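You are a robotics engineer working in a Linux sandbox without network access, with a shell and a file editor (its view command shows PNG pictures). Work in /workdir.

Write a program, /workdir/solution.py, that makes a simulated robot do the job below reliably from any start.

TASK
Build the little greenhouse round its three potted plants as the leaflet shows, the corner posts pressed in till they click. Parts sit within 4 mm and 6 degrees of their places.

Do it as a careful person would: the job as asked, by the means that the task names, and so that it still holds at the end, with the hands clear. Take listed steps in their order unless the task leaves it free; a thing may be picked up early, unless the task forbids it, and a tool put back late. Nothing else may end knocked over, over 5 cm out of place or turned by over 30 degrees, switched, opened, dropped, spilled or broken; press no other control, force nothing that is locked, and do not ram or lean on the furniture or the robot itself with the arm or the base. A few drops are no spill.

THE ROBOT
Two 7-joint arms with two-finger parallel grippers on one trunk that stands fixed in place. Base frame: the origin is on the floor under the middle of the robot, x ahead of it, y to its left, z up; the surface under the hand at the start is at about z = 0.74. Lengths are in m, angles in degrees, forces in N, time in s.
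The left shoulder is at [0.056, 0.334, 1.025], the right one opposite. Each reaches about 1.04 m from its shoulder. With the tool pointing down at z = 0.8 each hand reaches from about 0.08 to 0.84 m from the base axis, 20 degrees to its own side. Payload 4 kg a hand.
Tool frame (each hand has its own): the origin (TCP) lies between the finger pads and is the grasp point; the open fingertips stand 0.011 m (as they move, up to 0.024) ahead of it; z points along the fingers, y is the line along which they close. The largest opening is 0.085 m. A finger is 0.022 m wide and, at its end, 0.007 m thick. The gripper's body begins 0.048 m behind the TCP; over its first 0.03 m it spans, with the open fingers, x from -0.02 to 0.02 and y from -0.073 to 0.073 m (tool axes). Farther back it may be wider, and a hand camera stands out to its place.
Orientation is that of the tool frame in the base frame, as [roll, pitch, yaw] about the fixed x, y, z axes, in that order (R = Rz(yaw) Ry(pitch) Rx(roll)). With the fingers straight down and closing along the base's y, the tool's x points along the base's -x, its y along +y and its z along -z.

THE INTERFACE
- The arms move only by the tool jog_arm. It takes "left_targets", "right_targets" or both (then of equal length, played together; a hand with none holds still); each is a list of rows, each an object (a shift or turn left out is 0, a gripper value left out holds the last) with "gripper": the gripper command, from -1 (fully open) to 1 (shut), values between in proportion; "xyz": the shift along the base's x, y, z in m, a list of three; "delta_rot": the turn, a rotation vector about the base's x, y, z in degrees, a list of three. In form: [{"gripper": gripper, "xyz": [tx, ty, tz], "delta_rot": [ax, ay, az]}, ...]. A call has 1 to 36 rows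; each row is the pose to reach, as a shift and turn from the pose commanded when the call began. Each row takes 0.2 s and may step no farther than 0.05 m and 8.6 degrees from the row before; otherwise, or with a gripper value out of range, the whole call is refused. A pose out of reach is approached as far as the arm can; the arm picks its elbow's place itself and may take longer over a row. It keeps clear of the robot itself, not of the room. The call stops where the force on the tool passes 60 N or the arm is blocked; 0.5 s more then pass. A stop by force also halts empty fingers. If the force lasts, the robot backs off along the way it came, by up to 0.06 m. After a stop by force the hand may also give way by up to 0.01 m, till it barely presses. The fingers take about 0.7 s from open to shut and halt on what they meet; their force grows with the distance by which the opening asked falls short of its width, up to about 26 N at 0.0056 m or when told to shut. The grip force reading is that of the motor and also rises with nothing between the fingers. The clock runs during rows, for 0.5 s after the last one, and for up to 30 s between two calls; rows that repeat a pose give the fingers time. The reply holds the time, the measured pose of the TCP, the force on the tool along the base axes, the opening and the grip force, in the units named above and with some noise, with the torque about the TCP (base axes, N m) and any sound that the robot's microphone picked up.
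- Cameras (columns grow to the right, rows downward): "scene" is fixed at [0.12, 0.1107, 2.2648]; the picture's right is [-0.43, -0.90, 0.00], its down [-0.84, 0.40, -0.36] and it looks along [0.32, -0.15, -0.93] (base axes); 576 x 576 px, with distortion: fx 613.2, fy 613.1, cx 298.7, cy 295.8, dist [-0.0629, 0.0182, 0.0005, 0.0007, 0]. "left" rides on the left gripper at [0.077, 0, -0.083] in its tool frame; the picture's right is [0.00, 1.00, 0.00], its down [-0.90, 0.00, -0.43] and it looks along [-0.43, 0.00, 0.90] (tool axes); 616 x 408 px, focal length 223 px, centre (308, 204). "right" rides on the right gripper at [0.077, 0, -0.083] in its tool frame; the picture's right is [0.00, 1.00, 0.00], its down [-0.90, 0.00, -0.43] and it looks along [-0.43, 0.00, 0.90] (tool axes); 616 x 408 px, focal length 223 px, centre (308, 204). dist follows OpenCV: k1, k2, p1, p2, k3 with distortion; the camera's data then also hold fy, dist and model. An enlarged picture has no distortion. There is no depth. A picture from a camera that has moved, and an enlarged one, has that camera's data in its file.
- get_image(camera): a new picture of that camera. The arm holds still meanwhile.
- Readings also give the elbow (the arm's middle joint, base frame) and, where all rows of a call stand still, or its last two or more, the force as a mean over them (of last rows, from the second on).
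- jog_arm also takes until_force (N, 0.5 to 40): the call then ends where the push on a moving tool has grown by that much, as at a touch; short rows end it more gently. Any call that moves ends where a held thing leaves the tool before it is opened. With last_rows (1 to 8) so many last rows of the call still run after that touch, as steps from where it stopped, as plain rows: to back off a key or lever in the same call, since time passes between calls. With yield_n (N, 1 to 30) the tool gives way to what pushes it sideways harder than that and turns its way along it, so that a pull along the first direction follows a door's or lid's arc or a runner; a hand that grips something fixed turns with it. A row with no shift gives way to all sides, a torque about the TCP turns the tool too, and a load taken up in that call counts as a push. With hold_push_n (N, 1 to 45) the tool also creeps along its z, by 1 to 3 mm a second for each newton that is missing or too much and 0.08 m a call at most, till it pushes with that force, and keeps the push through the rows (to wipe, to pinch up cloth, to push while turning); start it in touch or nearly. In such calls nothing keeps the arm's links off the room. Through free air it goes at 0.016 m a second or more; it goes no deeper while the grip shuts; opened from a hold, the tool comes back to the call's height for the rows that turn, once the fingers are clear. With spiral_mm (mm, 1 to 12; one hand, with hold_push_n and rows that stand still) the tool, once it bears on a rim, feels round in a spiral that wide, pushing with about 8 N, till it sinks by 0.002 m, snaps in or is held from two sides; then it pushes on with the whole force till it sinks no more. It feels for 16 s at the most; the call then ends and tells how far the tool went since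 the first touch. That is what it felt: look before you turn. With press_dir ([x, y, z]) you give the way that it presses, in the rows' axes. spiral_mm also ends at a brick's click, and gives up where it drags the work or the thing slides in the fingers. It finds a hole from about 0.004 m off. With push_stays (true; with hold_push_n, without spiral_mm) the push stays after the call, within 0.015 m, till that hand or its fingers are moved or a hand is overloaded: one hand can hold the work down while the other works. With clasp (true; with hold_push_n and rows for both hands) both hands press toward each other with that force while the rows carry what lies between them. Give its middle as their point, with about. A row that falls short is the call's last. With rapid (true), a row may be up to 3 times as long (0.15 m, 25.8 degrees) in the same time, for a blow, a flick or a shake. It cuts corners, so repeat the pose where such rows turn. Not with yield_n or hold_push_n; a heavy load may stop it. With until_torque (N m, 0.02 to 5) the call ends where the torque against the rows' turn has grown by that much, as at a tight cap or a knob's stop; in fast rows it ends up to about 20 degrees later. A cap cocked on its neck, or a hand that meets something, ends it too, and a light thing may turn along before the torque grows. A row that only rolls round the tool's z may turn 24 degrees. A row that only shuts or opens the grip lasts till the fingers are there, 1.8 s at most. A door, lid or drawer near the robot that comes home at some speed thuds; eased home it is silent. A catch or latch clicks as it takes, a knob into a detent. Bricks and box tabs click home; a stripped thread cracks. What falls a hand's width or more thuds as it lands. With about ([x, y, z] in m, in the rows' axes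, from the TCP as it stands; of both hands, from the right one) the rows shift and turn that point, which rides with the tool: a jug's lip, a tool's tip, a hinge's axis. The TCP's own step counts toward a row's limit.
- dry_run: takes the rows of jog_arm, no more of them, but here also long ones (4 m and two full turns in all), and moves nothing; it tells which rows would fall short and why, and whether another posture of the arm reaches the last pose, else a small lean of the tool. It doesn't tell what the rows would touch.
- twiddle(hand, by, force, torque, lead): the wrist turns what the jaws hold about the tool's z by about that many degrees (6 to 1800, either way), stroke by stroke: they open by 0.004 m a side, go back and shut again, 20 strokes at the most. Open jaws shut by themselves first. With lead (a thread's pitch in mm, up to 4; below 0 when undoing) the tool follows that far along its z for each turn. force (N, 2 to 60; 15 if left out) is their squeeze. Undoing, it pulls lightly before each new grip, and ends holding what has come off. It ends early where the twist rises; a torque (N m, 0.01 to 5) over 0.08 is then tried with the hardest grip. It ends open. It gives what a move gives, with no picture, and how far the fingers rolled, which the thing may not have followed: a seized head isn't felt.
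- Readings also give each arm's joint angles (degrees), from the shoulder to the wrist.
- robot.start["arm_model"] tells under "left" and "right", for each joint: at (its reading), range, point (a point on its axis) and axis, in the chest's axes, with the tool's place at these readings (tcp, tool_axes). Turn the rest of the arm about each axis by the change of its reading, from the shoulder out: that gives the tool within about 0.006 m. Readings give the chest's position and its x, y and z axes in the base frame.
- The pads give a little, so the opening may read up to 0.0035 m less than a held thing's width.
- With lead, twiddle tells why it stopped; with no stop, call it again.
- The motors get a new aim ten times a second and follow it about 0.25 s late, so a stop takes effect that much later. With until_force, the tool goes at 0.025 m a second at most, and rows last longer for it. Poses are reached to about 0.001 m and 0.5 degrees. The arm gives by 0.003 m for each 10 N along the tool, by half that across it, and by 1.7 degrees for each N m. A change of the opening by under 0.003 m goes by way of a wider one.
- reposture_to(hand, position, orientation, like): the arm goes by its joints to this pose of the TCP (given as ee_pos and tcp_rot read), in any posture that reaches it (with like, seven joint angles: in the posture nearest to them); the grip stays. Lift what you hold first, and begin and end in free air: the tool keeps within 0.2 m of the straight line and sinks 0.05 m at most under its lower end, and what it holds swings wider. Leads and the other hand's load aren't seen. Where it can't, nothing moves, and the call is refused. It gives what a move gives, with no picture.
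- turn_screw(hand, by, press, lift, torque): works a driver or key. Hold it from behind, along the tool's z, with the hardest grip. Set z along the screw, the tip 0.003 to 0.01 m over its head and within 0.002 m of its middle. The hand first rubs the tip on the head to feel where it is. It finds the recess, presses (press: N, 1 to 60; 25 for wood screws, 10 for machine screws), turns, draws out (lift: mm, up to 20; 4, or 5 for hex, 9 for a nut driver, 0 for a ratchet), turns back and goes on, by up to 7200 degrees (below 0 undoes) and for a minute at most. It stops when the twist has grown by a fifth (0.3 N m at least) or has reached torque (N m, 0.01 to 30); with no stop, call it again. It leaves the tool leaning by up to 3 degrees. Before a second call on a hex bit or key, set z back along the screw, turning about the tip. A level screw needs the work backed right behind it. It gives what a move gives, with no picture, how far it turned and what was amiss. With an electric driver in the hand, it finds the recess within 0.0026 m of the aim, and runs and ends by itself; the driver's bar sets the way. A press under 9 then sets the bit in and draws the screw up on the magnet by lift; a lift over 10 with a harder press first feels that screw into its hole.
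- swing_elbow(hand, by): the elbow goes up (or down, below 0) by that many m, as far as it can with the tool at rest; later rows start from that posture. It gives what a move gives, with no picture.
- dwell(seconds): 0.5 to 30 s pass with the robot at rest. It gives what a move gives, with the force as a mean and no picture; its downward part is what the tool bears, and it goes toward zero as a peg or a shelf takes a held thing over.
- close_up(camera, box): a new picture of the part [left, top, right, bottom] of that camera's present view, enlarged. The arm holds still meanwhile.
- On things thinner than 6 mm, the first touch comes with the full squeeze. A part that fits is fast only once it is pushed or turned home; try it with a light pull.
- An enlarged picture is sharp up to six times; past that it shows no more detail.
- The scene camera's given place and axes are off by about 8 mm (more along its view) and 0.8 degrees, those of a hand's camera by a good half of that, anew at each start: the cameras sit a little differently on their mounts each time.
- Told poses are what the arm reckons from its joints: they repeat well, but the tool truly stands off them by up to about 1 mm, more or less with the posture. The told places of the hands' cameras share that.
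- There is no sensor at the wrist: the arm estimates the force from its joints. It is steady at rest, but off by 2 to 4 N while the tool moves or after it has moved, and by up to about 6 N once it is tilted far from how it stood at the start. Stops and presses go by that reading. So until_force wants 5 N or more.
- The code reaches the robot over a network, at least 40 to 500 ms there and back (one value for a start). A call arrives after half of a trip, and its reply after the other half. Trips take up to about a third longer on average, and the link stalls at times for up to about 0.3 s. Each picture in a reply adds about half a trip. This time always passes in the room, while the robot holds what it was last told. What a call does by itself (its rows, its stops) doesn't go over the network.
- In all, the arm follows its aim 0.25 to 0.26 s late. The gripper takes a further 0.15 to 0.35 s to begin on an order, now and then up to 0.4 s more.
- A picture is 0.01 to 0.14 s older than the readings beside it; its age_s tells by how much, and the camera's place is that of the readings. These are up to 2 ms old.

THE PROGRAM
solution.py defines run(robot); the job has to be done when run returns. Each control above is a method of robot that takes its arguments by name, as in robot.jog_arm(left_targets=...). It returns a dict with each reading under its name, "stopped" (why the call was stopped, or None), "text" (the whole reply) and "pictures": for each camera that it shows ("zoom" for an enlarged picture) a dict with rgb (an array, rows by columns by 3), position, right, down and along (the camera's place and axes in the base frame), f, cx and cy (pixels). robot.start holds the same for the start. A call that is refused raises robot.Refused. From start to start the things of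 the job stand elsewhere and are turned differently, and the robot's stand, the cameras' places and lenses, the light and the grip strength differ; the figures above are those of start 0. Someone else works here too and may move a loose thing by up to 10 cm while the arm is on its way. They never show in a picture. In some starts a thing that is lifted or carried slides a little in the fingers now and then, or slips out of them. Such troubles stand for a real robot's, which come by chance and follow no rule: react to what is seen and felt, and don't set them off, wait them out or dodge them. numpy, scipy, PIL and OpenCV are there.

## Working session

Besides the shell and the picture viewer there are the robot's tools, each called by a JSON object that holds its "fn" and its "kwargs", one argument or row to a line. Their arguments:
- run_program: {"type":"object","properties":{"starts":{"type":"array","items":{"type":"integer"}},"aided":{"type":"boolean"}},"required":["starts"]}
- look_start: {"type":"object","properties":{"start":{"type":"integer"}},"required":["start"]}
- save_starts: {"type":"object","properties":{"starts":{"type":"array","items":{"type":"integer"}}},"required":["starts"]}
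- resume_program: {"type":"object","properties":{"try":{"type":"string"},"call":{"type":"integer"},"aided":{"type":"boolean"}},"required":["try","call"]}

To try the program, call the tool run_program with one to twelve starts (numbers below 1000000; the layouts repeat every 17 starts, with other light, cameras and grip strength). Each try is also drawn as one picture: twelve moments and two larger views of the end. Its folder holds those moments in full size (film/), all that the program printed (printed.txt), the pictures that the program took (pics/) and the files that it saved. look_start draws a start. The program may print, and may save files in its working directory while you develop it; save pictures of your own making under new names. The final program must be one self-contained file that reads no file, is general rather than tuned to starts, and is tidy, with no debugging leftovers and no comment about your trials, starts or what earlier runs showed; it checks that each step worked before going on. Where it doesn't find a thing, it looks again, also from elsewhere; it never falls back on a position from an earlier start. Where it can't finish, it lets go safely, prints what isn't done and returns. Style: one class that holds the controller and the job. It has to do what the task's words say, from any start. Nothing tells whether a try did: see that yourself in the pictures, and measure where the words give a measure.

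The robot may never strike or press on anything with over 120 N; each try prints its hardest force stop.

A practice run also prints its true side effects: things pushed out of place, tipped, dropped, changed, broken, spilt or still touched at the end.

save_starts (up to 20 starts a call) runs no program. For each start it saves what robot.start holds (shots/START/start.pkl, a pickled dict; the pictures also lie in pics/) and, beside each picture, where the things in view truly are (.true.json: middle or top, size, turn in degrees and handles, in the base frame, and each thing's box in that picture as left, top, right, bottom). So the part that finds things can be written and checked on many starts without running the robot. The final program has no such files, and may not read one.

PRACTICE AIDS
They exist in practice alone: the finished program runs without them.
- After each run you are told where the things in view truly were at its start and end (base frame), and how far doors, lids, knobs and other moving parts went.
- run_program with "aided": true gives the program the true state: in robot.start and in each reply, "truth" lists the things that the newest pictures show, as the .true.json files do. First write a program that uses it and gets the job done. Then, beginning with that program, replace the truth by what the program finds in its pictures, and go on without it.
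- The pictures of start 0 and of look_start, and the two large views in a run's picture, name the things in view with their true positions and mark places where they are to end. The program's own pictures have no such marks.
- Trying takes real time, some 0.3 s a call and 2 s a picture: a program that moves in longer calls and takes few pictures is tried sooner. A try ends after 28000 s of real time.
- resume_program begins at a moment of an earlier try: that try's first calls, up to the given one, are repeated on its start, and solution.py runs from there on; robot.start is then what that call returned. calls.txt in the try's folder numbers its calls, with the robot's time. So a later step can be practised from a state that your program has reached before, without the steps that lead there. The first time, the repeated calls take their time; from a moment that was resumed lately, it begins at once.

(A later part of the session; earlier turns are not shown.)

```bash
cd /workdir; ls; cat build.sh; cat dl.sh; cat mkres.sh; cat mkdrop.sh; wc -l src/*; ls runs | tail -5
```

```text
bak
build.sh
cal0.py
cal4_cam.pkl
cal4_tcp.pkl
chk.py
cs.py
devlib.py
devtail.py
dl.sh
droptail.py
droptail2.txt
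ed.py
exptail.py
geo1.py
geo2.py
kin.py
lay.py
mkdrop.sh
mkres.sh
mont.py
pic.py
pic2.py
pics
rep.py
restail.py
rp.py
runs
shots
solution.py
src
start0
t1.py
t10.py
t11.py
t12.py
t13.py
t14.py
t15.py
t16.py
t17.py
t18.py
t19.py
t2.py
t20.py
t21.py
t22.py
t23.py
t24.py
t25.py
t26.py
t27.py
t28.py
t29.py
t3.py
t30.py
t31.py
t32.py
t33.py
t34.py
t35.py
t36.py
t37.py
t38.py
t39.py
t4.py
t40.py
t41.py
t42.py
t43.py
t44.py
t45.py
t46.py
t47.py
t48.py
t49.py
t5.py
t50.py
t51.py
t52.py
t53.py
t54.py
t55.py
t6.py
t60.py
t61.py
t62.py
t63.py
t64.py
t65.py
t7.py
t70.py
t71.py
t72.py
t73.py
t8.py
t9.py
t_body.py
v
vt.py
w.py
#!/bin/bash
cd /workdir; if [ "$1" = final ]; then cat src/*.py > solution.py; else cat src/*.py ${1:-devtail.py} > solution.py; fi
python3 -c "import ast;ast.parse(open('solution.py').read())"
#!/bin/bash
for d in "$@"; do echo "== $d"; awk '/DROP/{f=1} f' $d/dev.txt | grep "DROP\|SETBACK\|RESULT\|RELAY\|SKEW\|TILTED\|REFUSED\|STAGE\|FAILED\|real time" | sed 's/ wall pane//g; s/short wall/short/g' | cut -c1-200; done
#!/bin/bash
# usage: mkres.sh devrun seats_done fallkind|None [stop_after_seats]
cd /workdir; (sed '/^import sys/,$d' devtail.py; cat <<F
import sys
def run(robot):
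    robot=Rec(robot); robot.cases=[]
    start,_=pickle.load(open('/workdir/runs/$1/log.pkl','rb')); C=pickle.load(open('/workdir/runs/$1/cases.pkl','rb'))[-1]
    robot.start=start; g=Dev(robot); g.reading=robot.dwell(seconds=0.5)
    for h,x in g.hands.items(): x.mount,x.gain=C['mounts'][h]; x.goal=g.tool(h); x.gap=g.gap(h)
    k,p,_=C['others'][0]; g.base=Record(kind=k,pose=p,placed=True,plant=None,examined=False); g.parts=[g.base]; g.table=p[2,3]-0.022; g.set_wall(p[1,3]-.625)
    for s in g.seats[:$2]:
        q=Record(kind=s.kind,pose=None,plant=s.plant,examined=False); g.settle(s,q,g.seat_pose(s)); g.parts.append(q)
    low=min(g.hands,key=lambda h:(g.gap(h)>.08,g.tool(h)[2,3])); seat=g.seats[$2]
    if '$3'!='None': g.fall=Record(kind='$3',spot=np.r_[g.tool(low)[:2,3],g.table],site=g.seat_pose(seat))
    for s in g.seats[$2+${4:-1}:]: s.part=True
    seek=g.seek
    global PATIENCE; PATIENCE=3
    g.recover(seat)
    done=g.seats[$2+${4:-1}:]
    class L(list):
        def __iter__(s):
            if sys._getframe(1).f_code.co_name=='build': return iter([x for x in list.__iter__(s) if not any(x is d for d in done)])
            return list.__iter__(s)
    for s in done: s.part=None
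    g.seats=L(g.seats)
    try: g.build()
    finally: robot.save(); pickle.dump(robot.cases,open('cases.pkl','wb'))
F
) > restail.py; ./build.sh restail.py
#!/bin/bash
cd /workdir; (sed '/^import sys/,$d' devtail.py; echo "WHICH=lambda r: $1"; cat droptail2.txt) > droptail.py; ./build.sh droptail.py
  216 src/a_geometry.py
  168 src/b_shapes.py
  303 src/c_vision.py
  105 src/d_arms.py
  863 src/e_job.py
 1655 total
036_start339
037_start400
037_start402
037_start404
037_start406
```

```bash
cd /workdir; cat src/d_arms.py
```

```text
# ---------------------------------------------------------------- arms

DOWN = pose(rotation=np.diag([1.0, -1.0, -1.0]))    # fingers down, camera on the far side


def upright_tool(position, yaw=0.0, lean=0.0):
    """A tool pose; with lean above 0 the fingers point toward the camera's side."""
    return pose(position) @ turn("z", yaw) @ DOWN @ turn("y", lean)


def swing_and_yaw(tool):
    """Splits an orientation into a yaw about the vertical and the swing away from it."""
    axis = np.cross(-UP, tool[:3, 2])
    swing = unit(axis) * np.arctan2(np.linalg.norm(axis), -tool[2, 2])
    return swing, heading(pose(rotation=spin(-swing)) @ tool)


def path(start, end, stride, yaw=None):
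    """Poses from start to end, a row apart. The hand never rolls through camera-toward-the-robot."""
    (swing, start_yaw), (end_swing, end_yaw) = swing_and_yaw(start), swing_and_yaw(end)
    if yaw is not None:
        start_yaw += 360 * round((yaw - start_yaw) / 360)
    if abs((end_yaw - start_yaw + 180) % 360 - 180) < 30 and yaw is None:
        end_yaw = start_yaw + (end_yaw - start_yaw + 180) % 360 - 180
    angle = np.linalg.norm(end_swing - swing) / DEG + abs(end_yaw - start_yaw)
    count = 1 + int(np.linalg.norm(end[:3, 3] - start[:3, 3]) / stride + angle / 8.4)    # the last joint may need both
    return [pose(start[:3, 3] + (end - start)[:3, 3] * t, spin(swing + (end_swing - swing) * t))
            @ turn("z", start_yaw + (end_yaw - start_yaw) * t) @ DOWN for t in np.arange(1, count + 1) / count]


def make_arm(start, hand):
    model, chest = start["arm_model"][hand], pose(start["chest position"], np.array(start["chest axes"]).T)
    points = carry(chest, model["point"])
    tool = chest @ pose(model["tcp"], Rotation.from_matrix(np.array(model["tool_axes"]).T).as_matrix())
    return Record(at=np.radians(model["at"]), limits=np.radians(model["range"]), points=points, tool=tool,
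                  axes=unit(np.array(model["axis"]) @ chest[:3, :3].T), way=np.sign(model["axis"][0][2]),
                  lengths=np.linalg.norm(np.diff([points[1], points[3], points[5], tool[:3, 3]], axis=0), axis=1))


def forward(arm, joints):
    """The tool's pose, the joints' places and the Jacobian at these joint angles."""
    chain, points, axes = pose(), [], []
    for point, axis, angle in zip(arm.points, arm.axes, joints - arm.at):
        points.append(carry(chain, point))
        axes.append(chain[:3, :3] @ axis)
        rotation = spin(axis * angle)
        chain = chain @ pose(point - rotation @ point, rotation)
    tool, points, axes = chain @ arm.tool, np.array(points), np.array(axes)
    return tool, points, np.vstack([np.cross(axes, tool[:3, 3] - points).T, axes.T])


def follow(arm, joints, target):
    """The joints after a jog to a near pose (least joint motion), the joints' places, and the miss."""
    for _ in range(4):
        tool, points, jacobian = forward(arm, joints)
        error = np.r_[(target - tool)[:3, 3], rotvec(target[:3, :3] @ tool[:3, :3].T)]
        joints = joints + jacobian.T @ np.linalg.solve(jacobian @ jacobian.T + 1e-4 * np.eye(6), error)
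        joints = np.clip(joints, *arm.limits.T)
    return joints, points, np.linalg.norm(error * (1, 1, 1, 0.1, 0.1, 0.1))


def swivel(points):
    """By how many degrees the elbow has swung round from straight up, given the joints' places."""
    line = unit(points[5] - points[1])
    return np.degrees(np.arccos(np.clip(unit(np.cross(line, points[3] - points[1])) @ unit(np.cross(line, UP)), -1, 1)))


def links(elbow, wrist, tool):
    """Points along the forearm and the hand, and in the hand's camera."""
    return np.vstack([np.linspace(elbow, wrist, 4), np.linspace(wrist, tool[:3, 3], 5), carry(tool, (0.06, 0, -0.1))])


def apart(first, second):
    return np.linalg.norm(first[:, None] - second, axis=2).min()


def elbow_up(arm, tool):
    """Joint angles (degrees) that reach a pose with the elbow straight up, and the elbow's and wrist's places."""
    upper, lower, hand = arm.lengths
    wrist = tool[:3, 3] - hand * tool[:3, 2]
    line = wrist - arm.points[1]
    span = np.clip(np.linalg.norm(line), upper - lower + MM, upper + lower - 1e-6)
    azimuth = np.arctan2(line[1], line[0])
    rise = np.arctan2(line[2], np.hypot(*line[:2])) + np.arccos((upper ** 2 + span ** 2 - lower ** 2) / (2 * upper * span))
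    bend = np.pi - np.arccos((upper ** 2 + lower ** 2 - span ** 2) / (2 * upper * lower))
    forearm = spin(UP * azimuth) @ (np.cos(rise - bend), 0, np.sin(rise - bend))
    elbow_axis, wrist_axis = spin(UP * azimuth)[:, 1], unit(np.cross(forearm, tool[:3, 2]))

    def angle(first, second, about):
        return np.arctan2(np.cross(first, second) @ about, first @ second)
    return np.degrees([arm.way * azimuth, np.pi / 2 - rise, 0, bend, -arm.way * angle(elbow_axis, wrist_axis, forearm),
                       angle(forearm, tool[:3, 2], wrist_axis),
                       -arm.way * angle(wrist_axis, -tool[:3, 1], tool[:3, 2])]), wrist - lower * forearm, wrist


def strain(arm, tool, fold=130):
    """How awkward a pose is for the arm, whose elbow may fold so far: 0 when easy, over 10 when out of the question."""
    joints, elbow, wrist = elbow_up(arm, tool)
    stretch = np.linalg.norm(wrist - arm.points[1]) - arm.lengths[:2].sum()
    excess = np.array([(stretch + 0.035) / 0.008, (joints[3] - fold) / 2.3, (abs(joints[4]) - 90) / 20,
                       (24 - joints[5]) / 6, (joints[5] - 100) / 4, (abs(joints[6]) - 135) / 9,
                       (arm.wall + 0.13 - wrist[1]) / 0.012, (0.26 - apart(links(elbow, wrist, tool), arm.other)) / 0.015])
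    return np.sum(np.maximum(excess, 0) ** 2)
```

```bash
cd /workdir; sed -n 1,430p src/e_job.py
```

```text
# ---------------------------------------------------------------- the job

OTHER = {"left": "right", "right": "left"}
SIDE = {"left": 1, "right": -1}
NEAREST_WALL = -0.48               # the y of the wall on the right is taken to be this till it is seen
# From where the table is looked over: the hand, its camera's x and y, its lean.
STATIONS = [("left", 0.44, 0.15, 28), ("left", 0.44, 0.44, 28), ("left", 0.62, 0.32, 15),
            ("right", 0.62, -0.42, 15), ("right", 0.62, -0.06, 15), ("right", 0.47, -0.28, 20)]
DETOURS = [(0, 0), (0.04, 0.07), (0.02, -0.05)]    # shifts of the stations, to look from elsewhere
WOOD, SLATE = np.array([135.0, 116.0, 83.0]), np.array([121.0, 124.0, 129.0])
HOVER = shift(z=-0.1)              # from a grip to where the hand begins its approach
ASIDE = 0.03                       # how far beside that it first looks at the part
SLIDE = 0.02                       # how far a part may slide down in the fingers unnoticed
HOPELESS = 40                      # the cost from which a way of doing something is not tried
DETOUR_COST = 12                   # the cost of laying a part down on its way
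RELAY_COST = 8                     # the cost of passing it to the other hand
PATIENCE = 6                       # how many setbacks one seat may have


class Setback(Exception):
    """A step did not work out; the message says how."""


class Greenhouse:
    def __init__(self, robot):
        self.robot = robot
        self.reading = robot.start
        self.shapes = make_shapes()
        self.table = 0.74
        self.seats = leaflet()
        self.parts = []
        self.base = None
        self.surveys = 0
        self.sounds = ""
        self.attempts = []
        self.fall = None
        self.hands = {}
        for name in ("left", "right"):
            picture, tool = robot.start["pictures"][name], self.tool(name)
            axes = Rotation.from_matrix(np.c_[picture["right"], picture["down"], picture["along"]]).as_matrix()
            height, width = picture["rgb"].shape[:2]
            self.hands[name] = Record(arm=make_arm(robot.start, name), goal=tool, gap=0.085, load=None, watching=False,
                                      mount=inverse(tool) @ pose(picture["position"], axes), gain=np.ones(3),
                                      focal=picture["f"], centre=np.array([picture["cx"], picture["cy"]]),
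                                      size=np.array([width, height]))
        self.set_wall(NEAREST_WALL)

    def set_wall(self, wall):
        """Tells the arms where the wall is, where they park, and where the other one then is."""
        self.wall = wall
        for hand, spot in (("left", (0.33, 0.6, 1.08)), ("right", (0.42, wall + 0.2, 1.08))):
            state = self.hands[hand]
            state.arm.wall, state.parked = wall, upright_tool(spot)
            self.hands[OTHER[hand]].arm.other = links(*elbow_up(state.arm, state.parked)[1:], state.parked)

    # ------------------------------------------------------------ moving

    def tool(self, hand):
        angles = self.reading[hand + "_tcp_rot"]
        return pose(self.reading[hand + "_ee_pos"], Rotation.from_euler("xyz", angles, degrees=True).as_matrix())

    def joints(self, hand):
        return np.radians(self.reading[hand + "_joint angles"])

    def gap(self, hand):
        return self.reading[hand + "_finger_gap"]

    def jog(self, hand, rows, gap=None, **options):
        """Plays poses as rows, with the fingers going to the gap. Says whether the call was stopped."""
        state = self.hands[hand]
        state.gap = state.gap if gap is None else gap
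        while rows:
            far = [np.linalg.norm(offset(state.goal, row)[3:]) > 160 * DEG for row in rows[:36]]
            count = far.index(True) if True in far else len(far)
            targets = [{"xyz": (row - state.goal)[:3, 3].tolist(), "gripper": float(1 - 2 * state.gap / 0.085),
                        "delta_rot": (rotvec(row[:3, :3] @ state.goal[:3, :3].T) / DEG).tolist()} for row in rows[:count]]
            self.reading = self.robot.jog_arm(**{hand + "_targets": targets}, **options)
            self.sounds += "".join(line for line in self.reading["text"].splitlines() if line.startswith("heard"))
            state.goal, rows = rows[count - 1], rows[count:]
            if self.reading["stopped"] or "out of reach" in self.reading["text"]:
                state.goal = self.tool(hand)
                return True
        return False

    def move(self, hand, *targets, gap=None, stride=0.045, **options):
        """Goes through poses in straight lines, pausing at each corner."""
        rows, start = [], self.hands[hand].goal
        for target in targets:
            rows += rows[-1:] + path(start, target, stride)
            start = target
        return self.jog(hand, rows, gap, **options)

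    def feel(self, hand, target, stride):
        """Goes toward a pose till the tool meets something, and says whether it did.

        The force is only an estimate, so a stop counts when it comes again at the same place.
        """
        for _ in range(4):
            before = self.tool(hand)
            if not self.move(hand, target, stride=stride, until_force=8):
                return False
            if close(before, self.tool(hand), 2.5 * MM, 2):
                break
        return True

    def hand_points(self, hand):
        """Points on the gripper and its load, in the tool frame."""
        state = self.hands[hand]
        points = gripper_model(round(max(self.gap(hand), state.gap), 3)).skin
        if state.load:
            points = np.vstack([points, carry(state.hold, self.shapes[state.load.kind].corners)])
        return points

    def skyline(self, start, end, without=None):
        """The height of the tallest thing near the way between two places."""
        way = np.linspace(start[:2, 3], end[:2, 3], 12)
        tops = [self.table + (0.08 if len(self.parts) > len(self.seats) else 0.14)]
        for part in self.parts:
            corners = carry(part.pose, self.shapes[part.kind].corners)
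            if part is not without and np.linalg.norm(corners[:, None, :2] - way, axis=2).min() < 0.14:
                tops.append(corners[:, 2].max())
        return max(tops)

    def rehearse(self, hand, rows):
        """How the arm would follow these rows.

        Tells whether its elbow stays up and off the wall, whether it also ends at ease, and how near
        it comes to the other arm.
        """
        other = OTHER[hand]
        tool, points, _ = forward(self.hands[other].arm, self.joints(other))
        there, joints, safe, room = links(points[3], points[5], tool), self.joints(hand), True, np.inf
        fold = max(131 * DEG, joints[3] + 2 * DEG)    # folded further, the arm swings its elbow out
        for row in rows:
            joints, points, miss = follow(self.hands[hand].arm, joints, row)
            safe &= miss < 2 * MM and abs(joints).max() < 170 * DEG and joints[3] < fold
            safe &= points[3, 1] > self.wall + 0.1 and points[3, 2] > 1.08
            room = min(room, apart(links(points[3], points[5], row), there))
        shoulder, *_, bend, roll = joints / DEG
        easy = safe and swivel(points) < 40 and abs(shoulder) < 105 and 12 < bend < 112 and abs(roll) < 160
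        return Record(safe=safe, easy=easy, room=room)

    def make_room(self, hand, rows):
        """Parks the other arm if these rows would come near it."""
        other = self.hands[OTHER[hand]]
        if self.rehearse(hand, rows).room < (0.18 if other.watching else 0.25) and not other.load:
            if not close(other.goal, other.parked, 0.01, 5):
                self.travel(OTHER[hand], other.parked)

    def travel(self, hand, target, gap=None, then=None):
        """Goes to a pose through free air, over everything on the way, with the other arm well clear.

        The arm arrives in a posture from which it can go on to the pose then.
        """
        state = self.hands[hand]
        start, points, state.watching = state.goal, self.hand_points(hand), False
        roll = state.arm.way * self.joints(hand)[6] / DEG
        hang = max(-(points @ row[2, :3]).min() for row in [start] + path(start, target, 1.0, roll))
        hang += SLIDE if state.load else 0
        height = self.skyline(start, target, state.load) + 0.02 + hang
        up, over = (shift(z=max(0, height - place[2, 3])) @ place for place in (start, target))
        rising = path(start, up, 0.04) if up[2, 3] > start[2, 3] + MM else []
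        sinking = [over] + path(over, target, 0.04) if over[2, 3] > target[2, 3] + MM else []
        rows = rising + rising[-1:] + path(up, over, 0.048, roll) + sinking
        later = [] if then is None else path(target, then, 0.04)
        if not self.rehearse(hand, rows + later).easy:
            sideways = SIDE[hand] * np.clip(SIDE[hand] * (start + target)[1, 3] / 2, 0.12, 0.33)
            between = upright_tool((0.5, max(sideways, self.wall + 0.22), 0), swing_and_yaw(target)[1], 5)
            between[2, 3] = max(self.skyline(between, target, state.load) + 0.02 + hang, height) + 0.07
            there = rising + rising[-1:] + path(up, between, 0.048, roll)
            onward = path(between, over, 0.048) + sinking
            rows = there + onward
            if not self.rehearse(hand, rows + later).easy:
                self.go(hand, there if self.rehearse(hand, there).safe else rising, target)
                self.reposture(hand, between)
                rows = onward
                if not self.rehearse(hand, rows + later).safe:
                    self.make_room(hand, rows)
                    self.reposture(hand, shift(z=0.06) @ over)
                    rows = path(state.goal, target, 0.04)
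        self.go(hand, rows, target, gap, later)

    def paced(self, hand, rows):
        """These rows with more between them where a joint would have to hurry: the elbow would swing out."""
        state, joints, slower = self.hands[hand], self.joints(hand), []
        for last, row in zip([state.goal, *rows], rows):
            before, joints = joints, follow(state.arm, joints, row)[0]
            count = 1 + int(np.abs(joints - before).max() / (10 * DEG))
            slower += [nudge(last, offset(last, row) * k / count) for k in range(1, count)] + [row]
        return slower

    def go(self, hand, rows, target, gap=None, later=()):
        if target is not self.hands[hand].parked and rows:
            self.make_room(hand, [*rows, *later])
        if self.jog(hand, self.paced(hand, rows), gap):
            raise Setback("it slipped out of the fingers" if self.hands[hand].load and not self.holding(hand)
                          else f"the {hand} arm was stopped on its way")

    def reposture(self, hand, target):
        """Goes to a pose by the joints, so that the elbow comes straight up."""
        state = self.hands[hand]
        with suppress(self.robot.Refused):
            self.reading = self.robot.reposture_to(
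                hand=hand, position=target[:3, 3].tolist(), like=elbow_up(state.arm, target)[0].tolist(),
                orientation=Rotation.from_matrix(target[:3, :3]).as_euler("xyz", degrees=True).tolist())
        state.goal = self.tool(hand)
        if not close(state.goal, target, 0.005, 2):
            raise Setback(f"the {hand} arm could not change its posture")

    # ------------------------------------------------------------ looking

    def look(self, hand, points, margin=0.015, lenience=0.45):
        """An enlarged picture from a hand's camera that shows these points.

        lenience is how much an edge counts in it that has not the part's colour, as in shade or glare.
        """
        state = self.hands[hand]
        self.jog(hand, [state.goal])    # lets the arm settle
        tool = state.goal = self.tool(hand)
        grippers = [(bulk(gripper_solids(self.gap(name))[:7]), self.tool(name)) for name in self.hands]
        view = Record(hand=hand, tool=tool, camera=tool @ state.mount, focal=state.focal, centre=state.centre,
                      lenience=lenience, gap=self.gap(hand), grippers=grippers)
        rim = np.concatenate([points + margin * way for way in np.vstack([np.eye(3), -np.eye(3)])])
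        pixels = np.clip(project(view, rim), 0, state.size)
        low, high = pixels.min(axis=0), pixels.max(axis=0)
        half = state.size / 2 * np.clip(((high - low) / state.size).max(), 1 / 6, 1)
        middle = np.clip((low + high) / 2, half, state.size - half)
        box = np.rint(np.r_[middle - half, middle + half]).astype(int).tolist()
        picture = self.robot.close_up(camera=hand, box=box)["pictures"]["zoom"]
        view.focal, view.centre, view.rgb = picture["f"], np.array([picture["cx"], picture["cy"]]), picture["rgb"]
        return self.develop(view)

    def develop(self, view):
        """Brings a picture up to date with its camera's calibration and white balance."""
        state = self.hands[view.hand]
        view.camera = view.tool @ state.mount
        view.image = cv2.GaussianBlur((view.rgb * state.gain).astype(np.float32), (0, 0), 0.7)
        view.clear = np.ones(view.rgb.shape[:2], np.uint8)
        for corners in gripper_solids(view.gap)[:7]:
            outline = project(view, carry(view.tool, np.array(corners) * MM))
            cv2.fillConvexPoly(view.clear, cv2.convexHull(outline.astype(np.int32)), 0)
        return view

    def look_at(self, hand, part, margin=0.015):
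        return self.look(hand, carry(part.pose, self.shapes[part.kind].corners), margin)

    def view_from(self, hand, point, yaw, lean, away):
        """Brings the camera to face a point, with the hand turned about so, as far as the arm allows."""
        state, options = self.hands[hand], []
        for turned, leaned in product(range(-120, 121, 15), range(0, 51, 5)):
            tool = upright_tool((0, 0, 0), turned, leaned)
            tool = pose(point - carry(tool @ state.mount, (0, 0, away))) @ tool
            cost = 3 * strain(state.arm, tool, 120) + ((turned - yaw) / 20) ** 2 + ((leaned - lean) / 8) ** 2
            options.append((cost, tool))
        self.travel(hand, min(options, key=lambda option: option[0])[1], gap=0.085)

    def look_round(self, spot, points, margin, away, lenience):
        """Pictures of these points from three sides of a spot."""
        hand, views = "left" if spot[1] > self.base.pose[1, 3] - 0.1 else "right", []
        for yaw, lean in ((0, 50), (-70, 50), (-70, 0)):
            self.view_from(hand, spot, yaw * SIDE[hand], lean, away)
            views.append(self.look(hand, points, margin, lenience))
        return views

    def watch(self, hand):
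        """Brings a free hand to where its camera sees the greenhouse from the side."""
        if not self.hands[hand].watching:
            spot = (0.42, self.base.pose[1, 3] + 0.31 * SIDE[hand], self.table + 0.29)
            self.travel(hand, upright_tool(spot, 110 * SIDE[hand], -35), gap=0.085)
            self.hands[hand].watching = True

    def find_wall(self):
        """Finds where the wooden table ends at the wall."""
        self.travel("right", upright_tool((0.55, NEAREST_WALL + 0.22, self.table + 0.32), 0, 25), gap=0.085)
        ys = np.arange(-0.72, -0.38, 0.005)
        points = np.array(block(np.linspace(0.6, 0.85, 20), ys, [self.table]))
        view = self.look("right", points)
        colours = sample(view.image, project(view, points).reshape(-1, len(ys), 2))
        warmth = np.percentile((colours[..., 0] - colours[..., 2]) / (colours.sum(axis=-1) + 12), 75, axis=0)
        self.set_wall(ys[np.argmax(warmth > (warmth.min() + warmth.max()) / 2)])

    def overviews(self):
        """Pictures of the whole table, each time from other places than the last."""
        dx, dy = DETOURS[self.surveys % len(DETOURS)]
        self.surveys += 1
        views = []
        for hand, x, y, lean in STATIONS:
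            y, tool = max(y + dy, self.wall + 0.19), upright_tool((0, 0, 0), 0, lean)
            camera = (tool @ self.hands[hand].mount)[:3, 3]
            self.travel(hand, pose((x + dx, y, self.table + 0.42) - camera) @ tool, gap=0.085)
            for near, far, top in ((0.31, 0.62, 0), (0.57, 0.81, 0.11)):
                views.append(self.look(hand, np.array([(near, y, self.table), (far, y, self.table + top)]), 0, 0))
        return views

    def balance(self, views, points, reference):
        """Sets each camera's white balance so that the median colour at these points becomes the reference."""
        for hand, state in self.hands.items():
            colours = [sample(view.rgb, pixels[None])[0][in_picture(view, pixels)]
                       for view in views if view.hand == hand for pixels in [project(view, points)]]
            state.gain = reference / np.maximum(np.median(np.vstack(colours), axis=0), 1)
        for view in views:
            self.develop(view)

    def calibrate(self):
        """Solves for both cameras' mounts and the base's pose from pictures of the base."""
        views, names, shape = [], list(self.hands), self.shapes["base"]
        for hand, inward in (("right", 1), ("left", -1)):
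            for yaw, lean in ((90 * inward, 45), (45 * inward, 5), (0, 25), (-60 * inward, 30)):
                self.view_from(hand, self.base.pose[:3, 3], yaw, lean, 0.25)
                views.append(self.look_at(hand, self.base, 0.025))
        self.balance(views, carry(self.base.pose, np.array(block(range(-80, 81, 10), (-45, 45), [0])) * MM), SLATE)
        sightings = []
        for view in views:
            fit = fit_pose(shape, self.base.pose, [view], spread(7, 7, 10, 0.6, 0.6, 1.5))
            if fit.quality > 0.5:
                found = fit.matches[0]
                good = (found.weight > 0.1) & (np.abs(found.offset) < 1.2)
                sightings.append((view, found.points[good], project(view, carry(fit.pose, found.points[good]))))
        if any(sum(view.hand == name for view, _, _ in sightings) < 3 for name in names):
            raise Setback("the cameras could not be calibrated on the base")
        sigma = np.r_[np.tile(spread(8, 8, 12, 1, 1, 1), 2), spread(20, 20, 10, 0.05, 0.05, 5)]

        def misses(steps):
            steps = steps.reshape(3, 6)
            parts = [steps.ravel() / sigma]
            for view, points, pixels in sightings:
                camera = view.tool @ nudge(self.hands[view.hand].mount, steps[names.index(view.hand)])
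                trial = Record(camera=camera, focal=view.focal, centre=view.centre)
                parts.append((project(trial, carry(nudge(self.base.pose, steps[2]), points)) - pixels).ravel()
                             * 3 / np.sqrt(len(points)))
            return np.concatenate(parts)
        steps = least_squares(misses, np.zeros(18), x_scale=sigma).x.reshape(3, 6)
        for name, step in zip(names, steps):
            self.hands[name].mount = nudge(self.hands[name].mount, step)
        self.base.pose = nudge(self.base.pose, steps[2])
        self.table = self.base.pose[2, 3] - 0.022

    # ------------------------------------------------------------ finding

    def bodies(self, *without):
        return [(self.shapes[part.kind].body, part.pose) for part in self.parts
                if not any(part is other for other in without)]

    def fit(self, part, guess, views, sigma):
        """Fits a part's model near a guess; a pot's turn about its own axis cannot be seen and is kept."""
        sigma = sigma * (1, 1, 1, 1, 1, 0.01 if part.kind == "pot" else 1)
        shape = self.shapes[part.kind]
        showing = [view for view in views if in_picture(view, project(view, carry(guess, shape.corners))).mean() > 0.2]
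        return fit_pose(shape, guess, showing or views, sigma, self.bodies(part))

    def candidates(self, kind, views, count, hints, fallen):
        """Fits of a kind's model wherever its colour suggests one, and at the hints; the best first."""
        shape, fits = self.shapes[kind], []
        colours = [shape.colour[0]] + ["bright white"] * (fallen and shape.colour[0] == "white")
        maps = [colour_maps(views, colour) for colour in colours]
        strays = tumble(shape, maps[-1], self.fall.spot, 6) if fallen else []
        rests = [(shift(z=self.table + height * MM - carry(turned, shape.corners)[:, 2].min()) @ turned, yaws)
                 for turned, height, yaws in KINDS[kind].rests]
        for guess in [*propose(shape, rests, maps[0], count + 4), *hints, *strays]:
            sigma = own_axes(guess, spread(4, 4, 4, 2, 2, 10 if kind in ("pot", "post") else 3))
            sigma[0] = max(sigma[0], np.ptp(shape.corners[:, 0]) / 25)
            fit = self.fit(Record(kind=kind), guess, views, sigma)
            inside, outside = (carry(fit.pose, points) for points in probes(shape, guess))
            contrast = max(colour_at(one, inside) - colour_at(one, outside) for one in maps)
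            if self.base and not -0.24 < (fit.pose - self.base.pose)[0, 3] < 0.18:    # the table's edge, or the leaflet
                fit.quality *= 0.5
            if contrast > 0.12:
                fits.append((fit.quality ** 3 * contrast, fit))
        return [fit for _, fit in sorted(fits, key=lambda entry: -entry[0])]

    def seek(self, kind, views, count, least, hints=(), fallen=False):
        """Finds up to so many further parts of a kind that fit at least so well."""
        shape = self.shapes[kind]
        sockets = [part for part in self.parts if fallen and part.placed and part.kind in ("base", "frame")]
        for fit in self.candidates(kind, views, count, hints, fallen):
            points = carry(fit.pose, shape.points)
            overlap = any((distance(body, carry(inverse(place), points)) < -0.5 * MM).mean() > 0.05
                          for body, place in self.bodies(*sockets))
            twin = any(np.linalg.norm((points - carry(part.pose, shape.points)).mean(axis=0)) < 0.03
                       for part in self.parts if part.kind == kind)
            if count and fit.quality > least and not overlap and not twin:
                self.parts.append(Record(kind=kind, pose=fit.pose, placed=False, plant=None, examined=False))
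                count -= 1

    def find_base(self):
        """Finds the base and calibrates the cameras on it. Gives the pictures of the table."""
        self.parts, self.base = [], None
        self.find_wall()
        views = self.overviews()
        self.balance(views, np.array(block(np.linspace(0.45, 0.8, 20), np.linspace(-0.5, 0.5, 50), [self.table])), WOOD)
        self.seek("base", views, 1, 0.3)
        if not self.parts:
            raise Setback("the base was not found")
        self.base = self.parts[0]
        self.base.pose = pose(self.base.pose[:3, 3]) @ turn("z", heading(self.base.pose) % 180 - 180)
        self.calibrate()
        self.base.placed = True
        return views

    def survey(self):
        """Finds all parts that are still loose."""
        views = self.overviews() if self.base and self.base.placed else self.find_base()
        fallen = self.fall and any(seat.kind == self.fall.kind and not seat.part for seat in self.seats) and self.fall.kind
        if fallen:
            views += self.look_round(self.fall.spot, self.fall.spot[None], 0.17, 0.38, 0)
        last_seen, self.parts = self.parts, [part for part in self.parts if part.placed]
        for view in views:
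            self.develop(view)
        for (rank, least), kind in product(enumerate((0.62, 0.45, 0.3)), KINDS):
            missing = sum(seat.kind == kind for seat in self.seats) - sum(part.kind == kind for part in self.parts)
            hints = [part.pose for part in last_seen if part.kind == kind and not part.placed]
            if kind == fallen:    # it may have dropped into its seat, askew
                hints += [self.fall.site @ turn("x", i) @ turn("y", j) for i, j in product((0, -12, 12), repeat=2)]
            if missing > 0:
                self.seek(kind, views, missing, least + 0.1 * (kind == fallen), hints, kind == fallen and rank > 0)
            for view, part in product(views, self.parts):
                if part.kind == kind != "base":
                    cover(view, self.shapes[kind], part.pose)
        self.name_plants([self.develop(view) for view in views])

    def name_plants(self, views):
        """Tells the loose pots apart by the colour of their plants."""
        pots = [part for part in self.parts if part.kind == "pot" and not part.placed]
        names = [seat.plant for seat in self.seats if seat.plant and not seat.part]
        crown = np.array(lathe([(3, 56), (6, 55), (9, 53), (11, 52)], count=12)) * MM
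        for pot in pots:
            pixels = [project(view, carry(pot.pose, crown)) for view in views]
            shown = [in_picture(view, at) & (sample(view.clear, at[None])[0] > 0) for view, at in zip(views, pixels)]
            colours = np.vstack([sample(view.image, at[None])[0][good] for view, at, good in zip(views, pixels, shown)])
            pot.shade = colours.sum(axis=0) / max(colours.sum(), 1)
```

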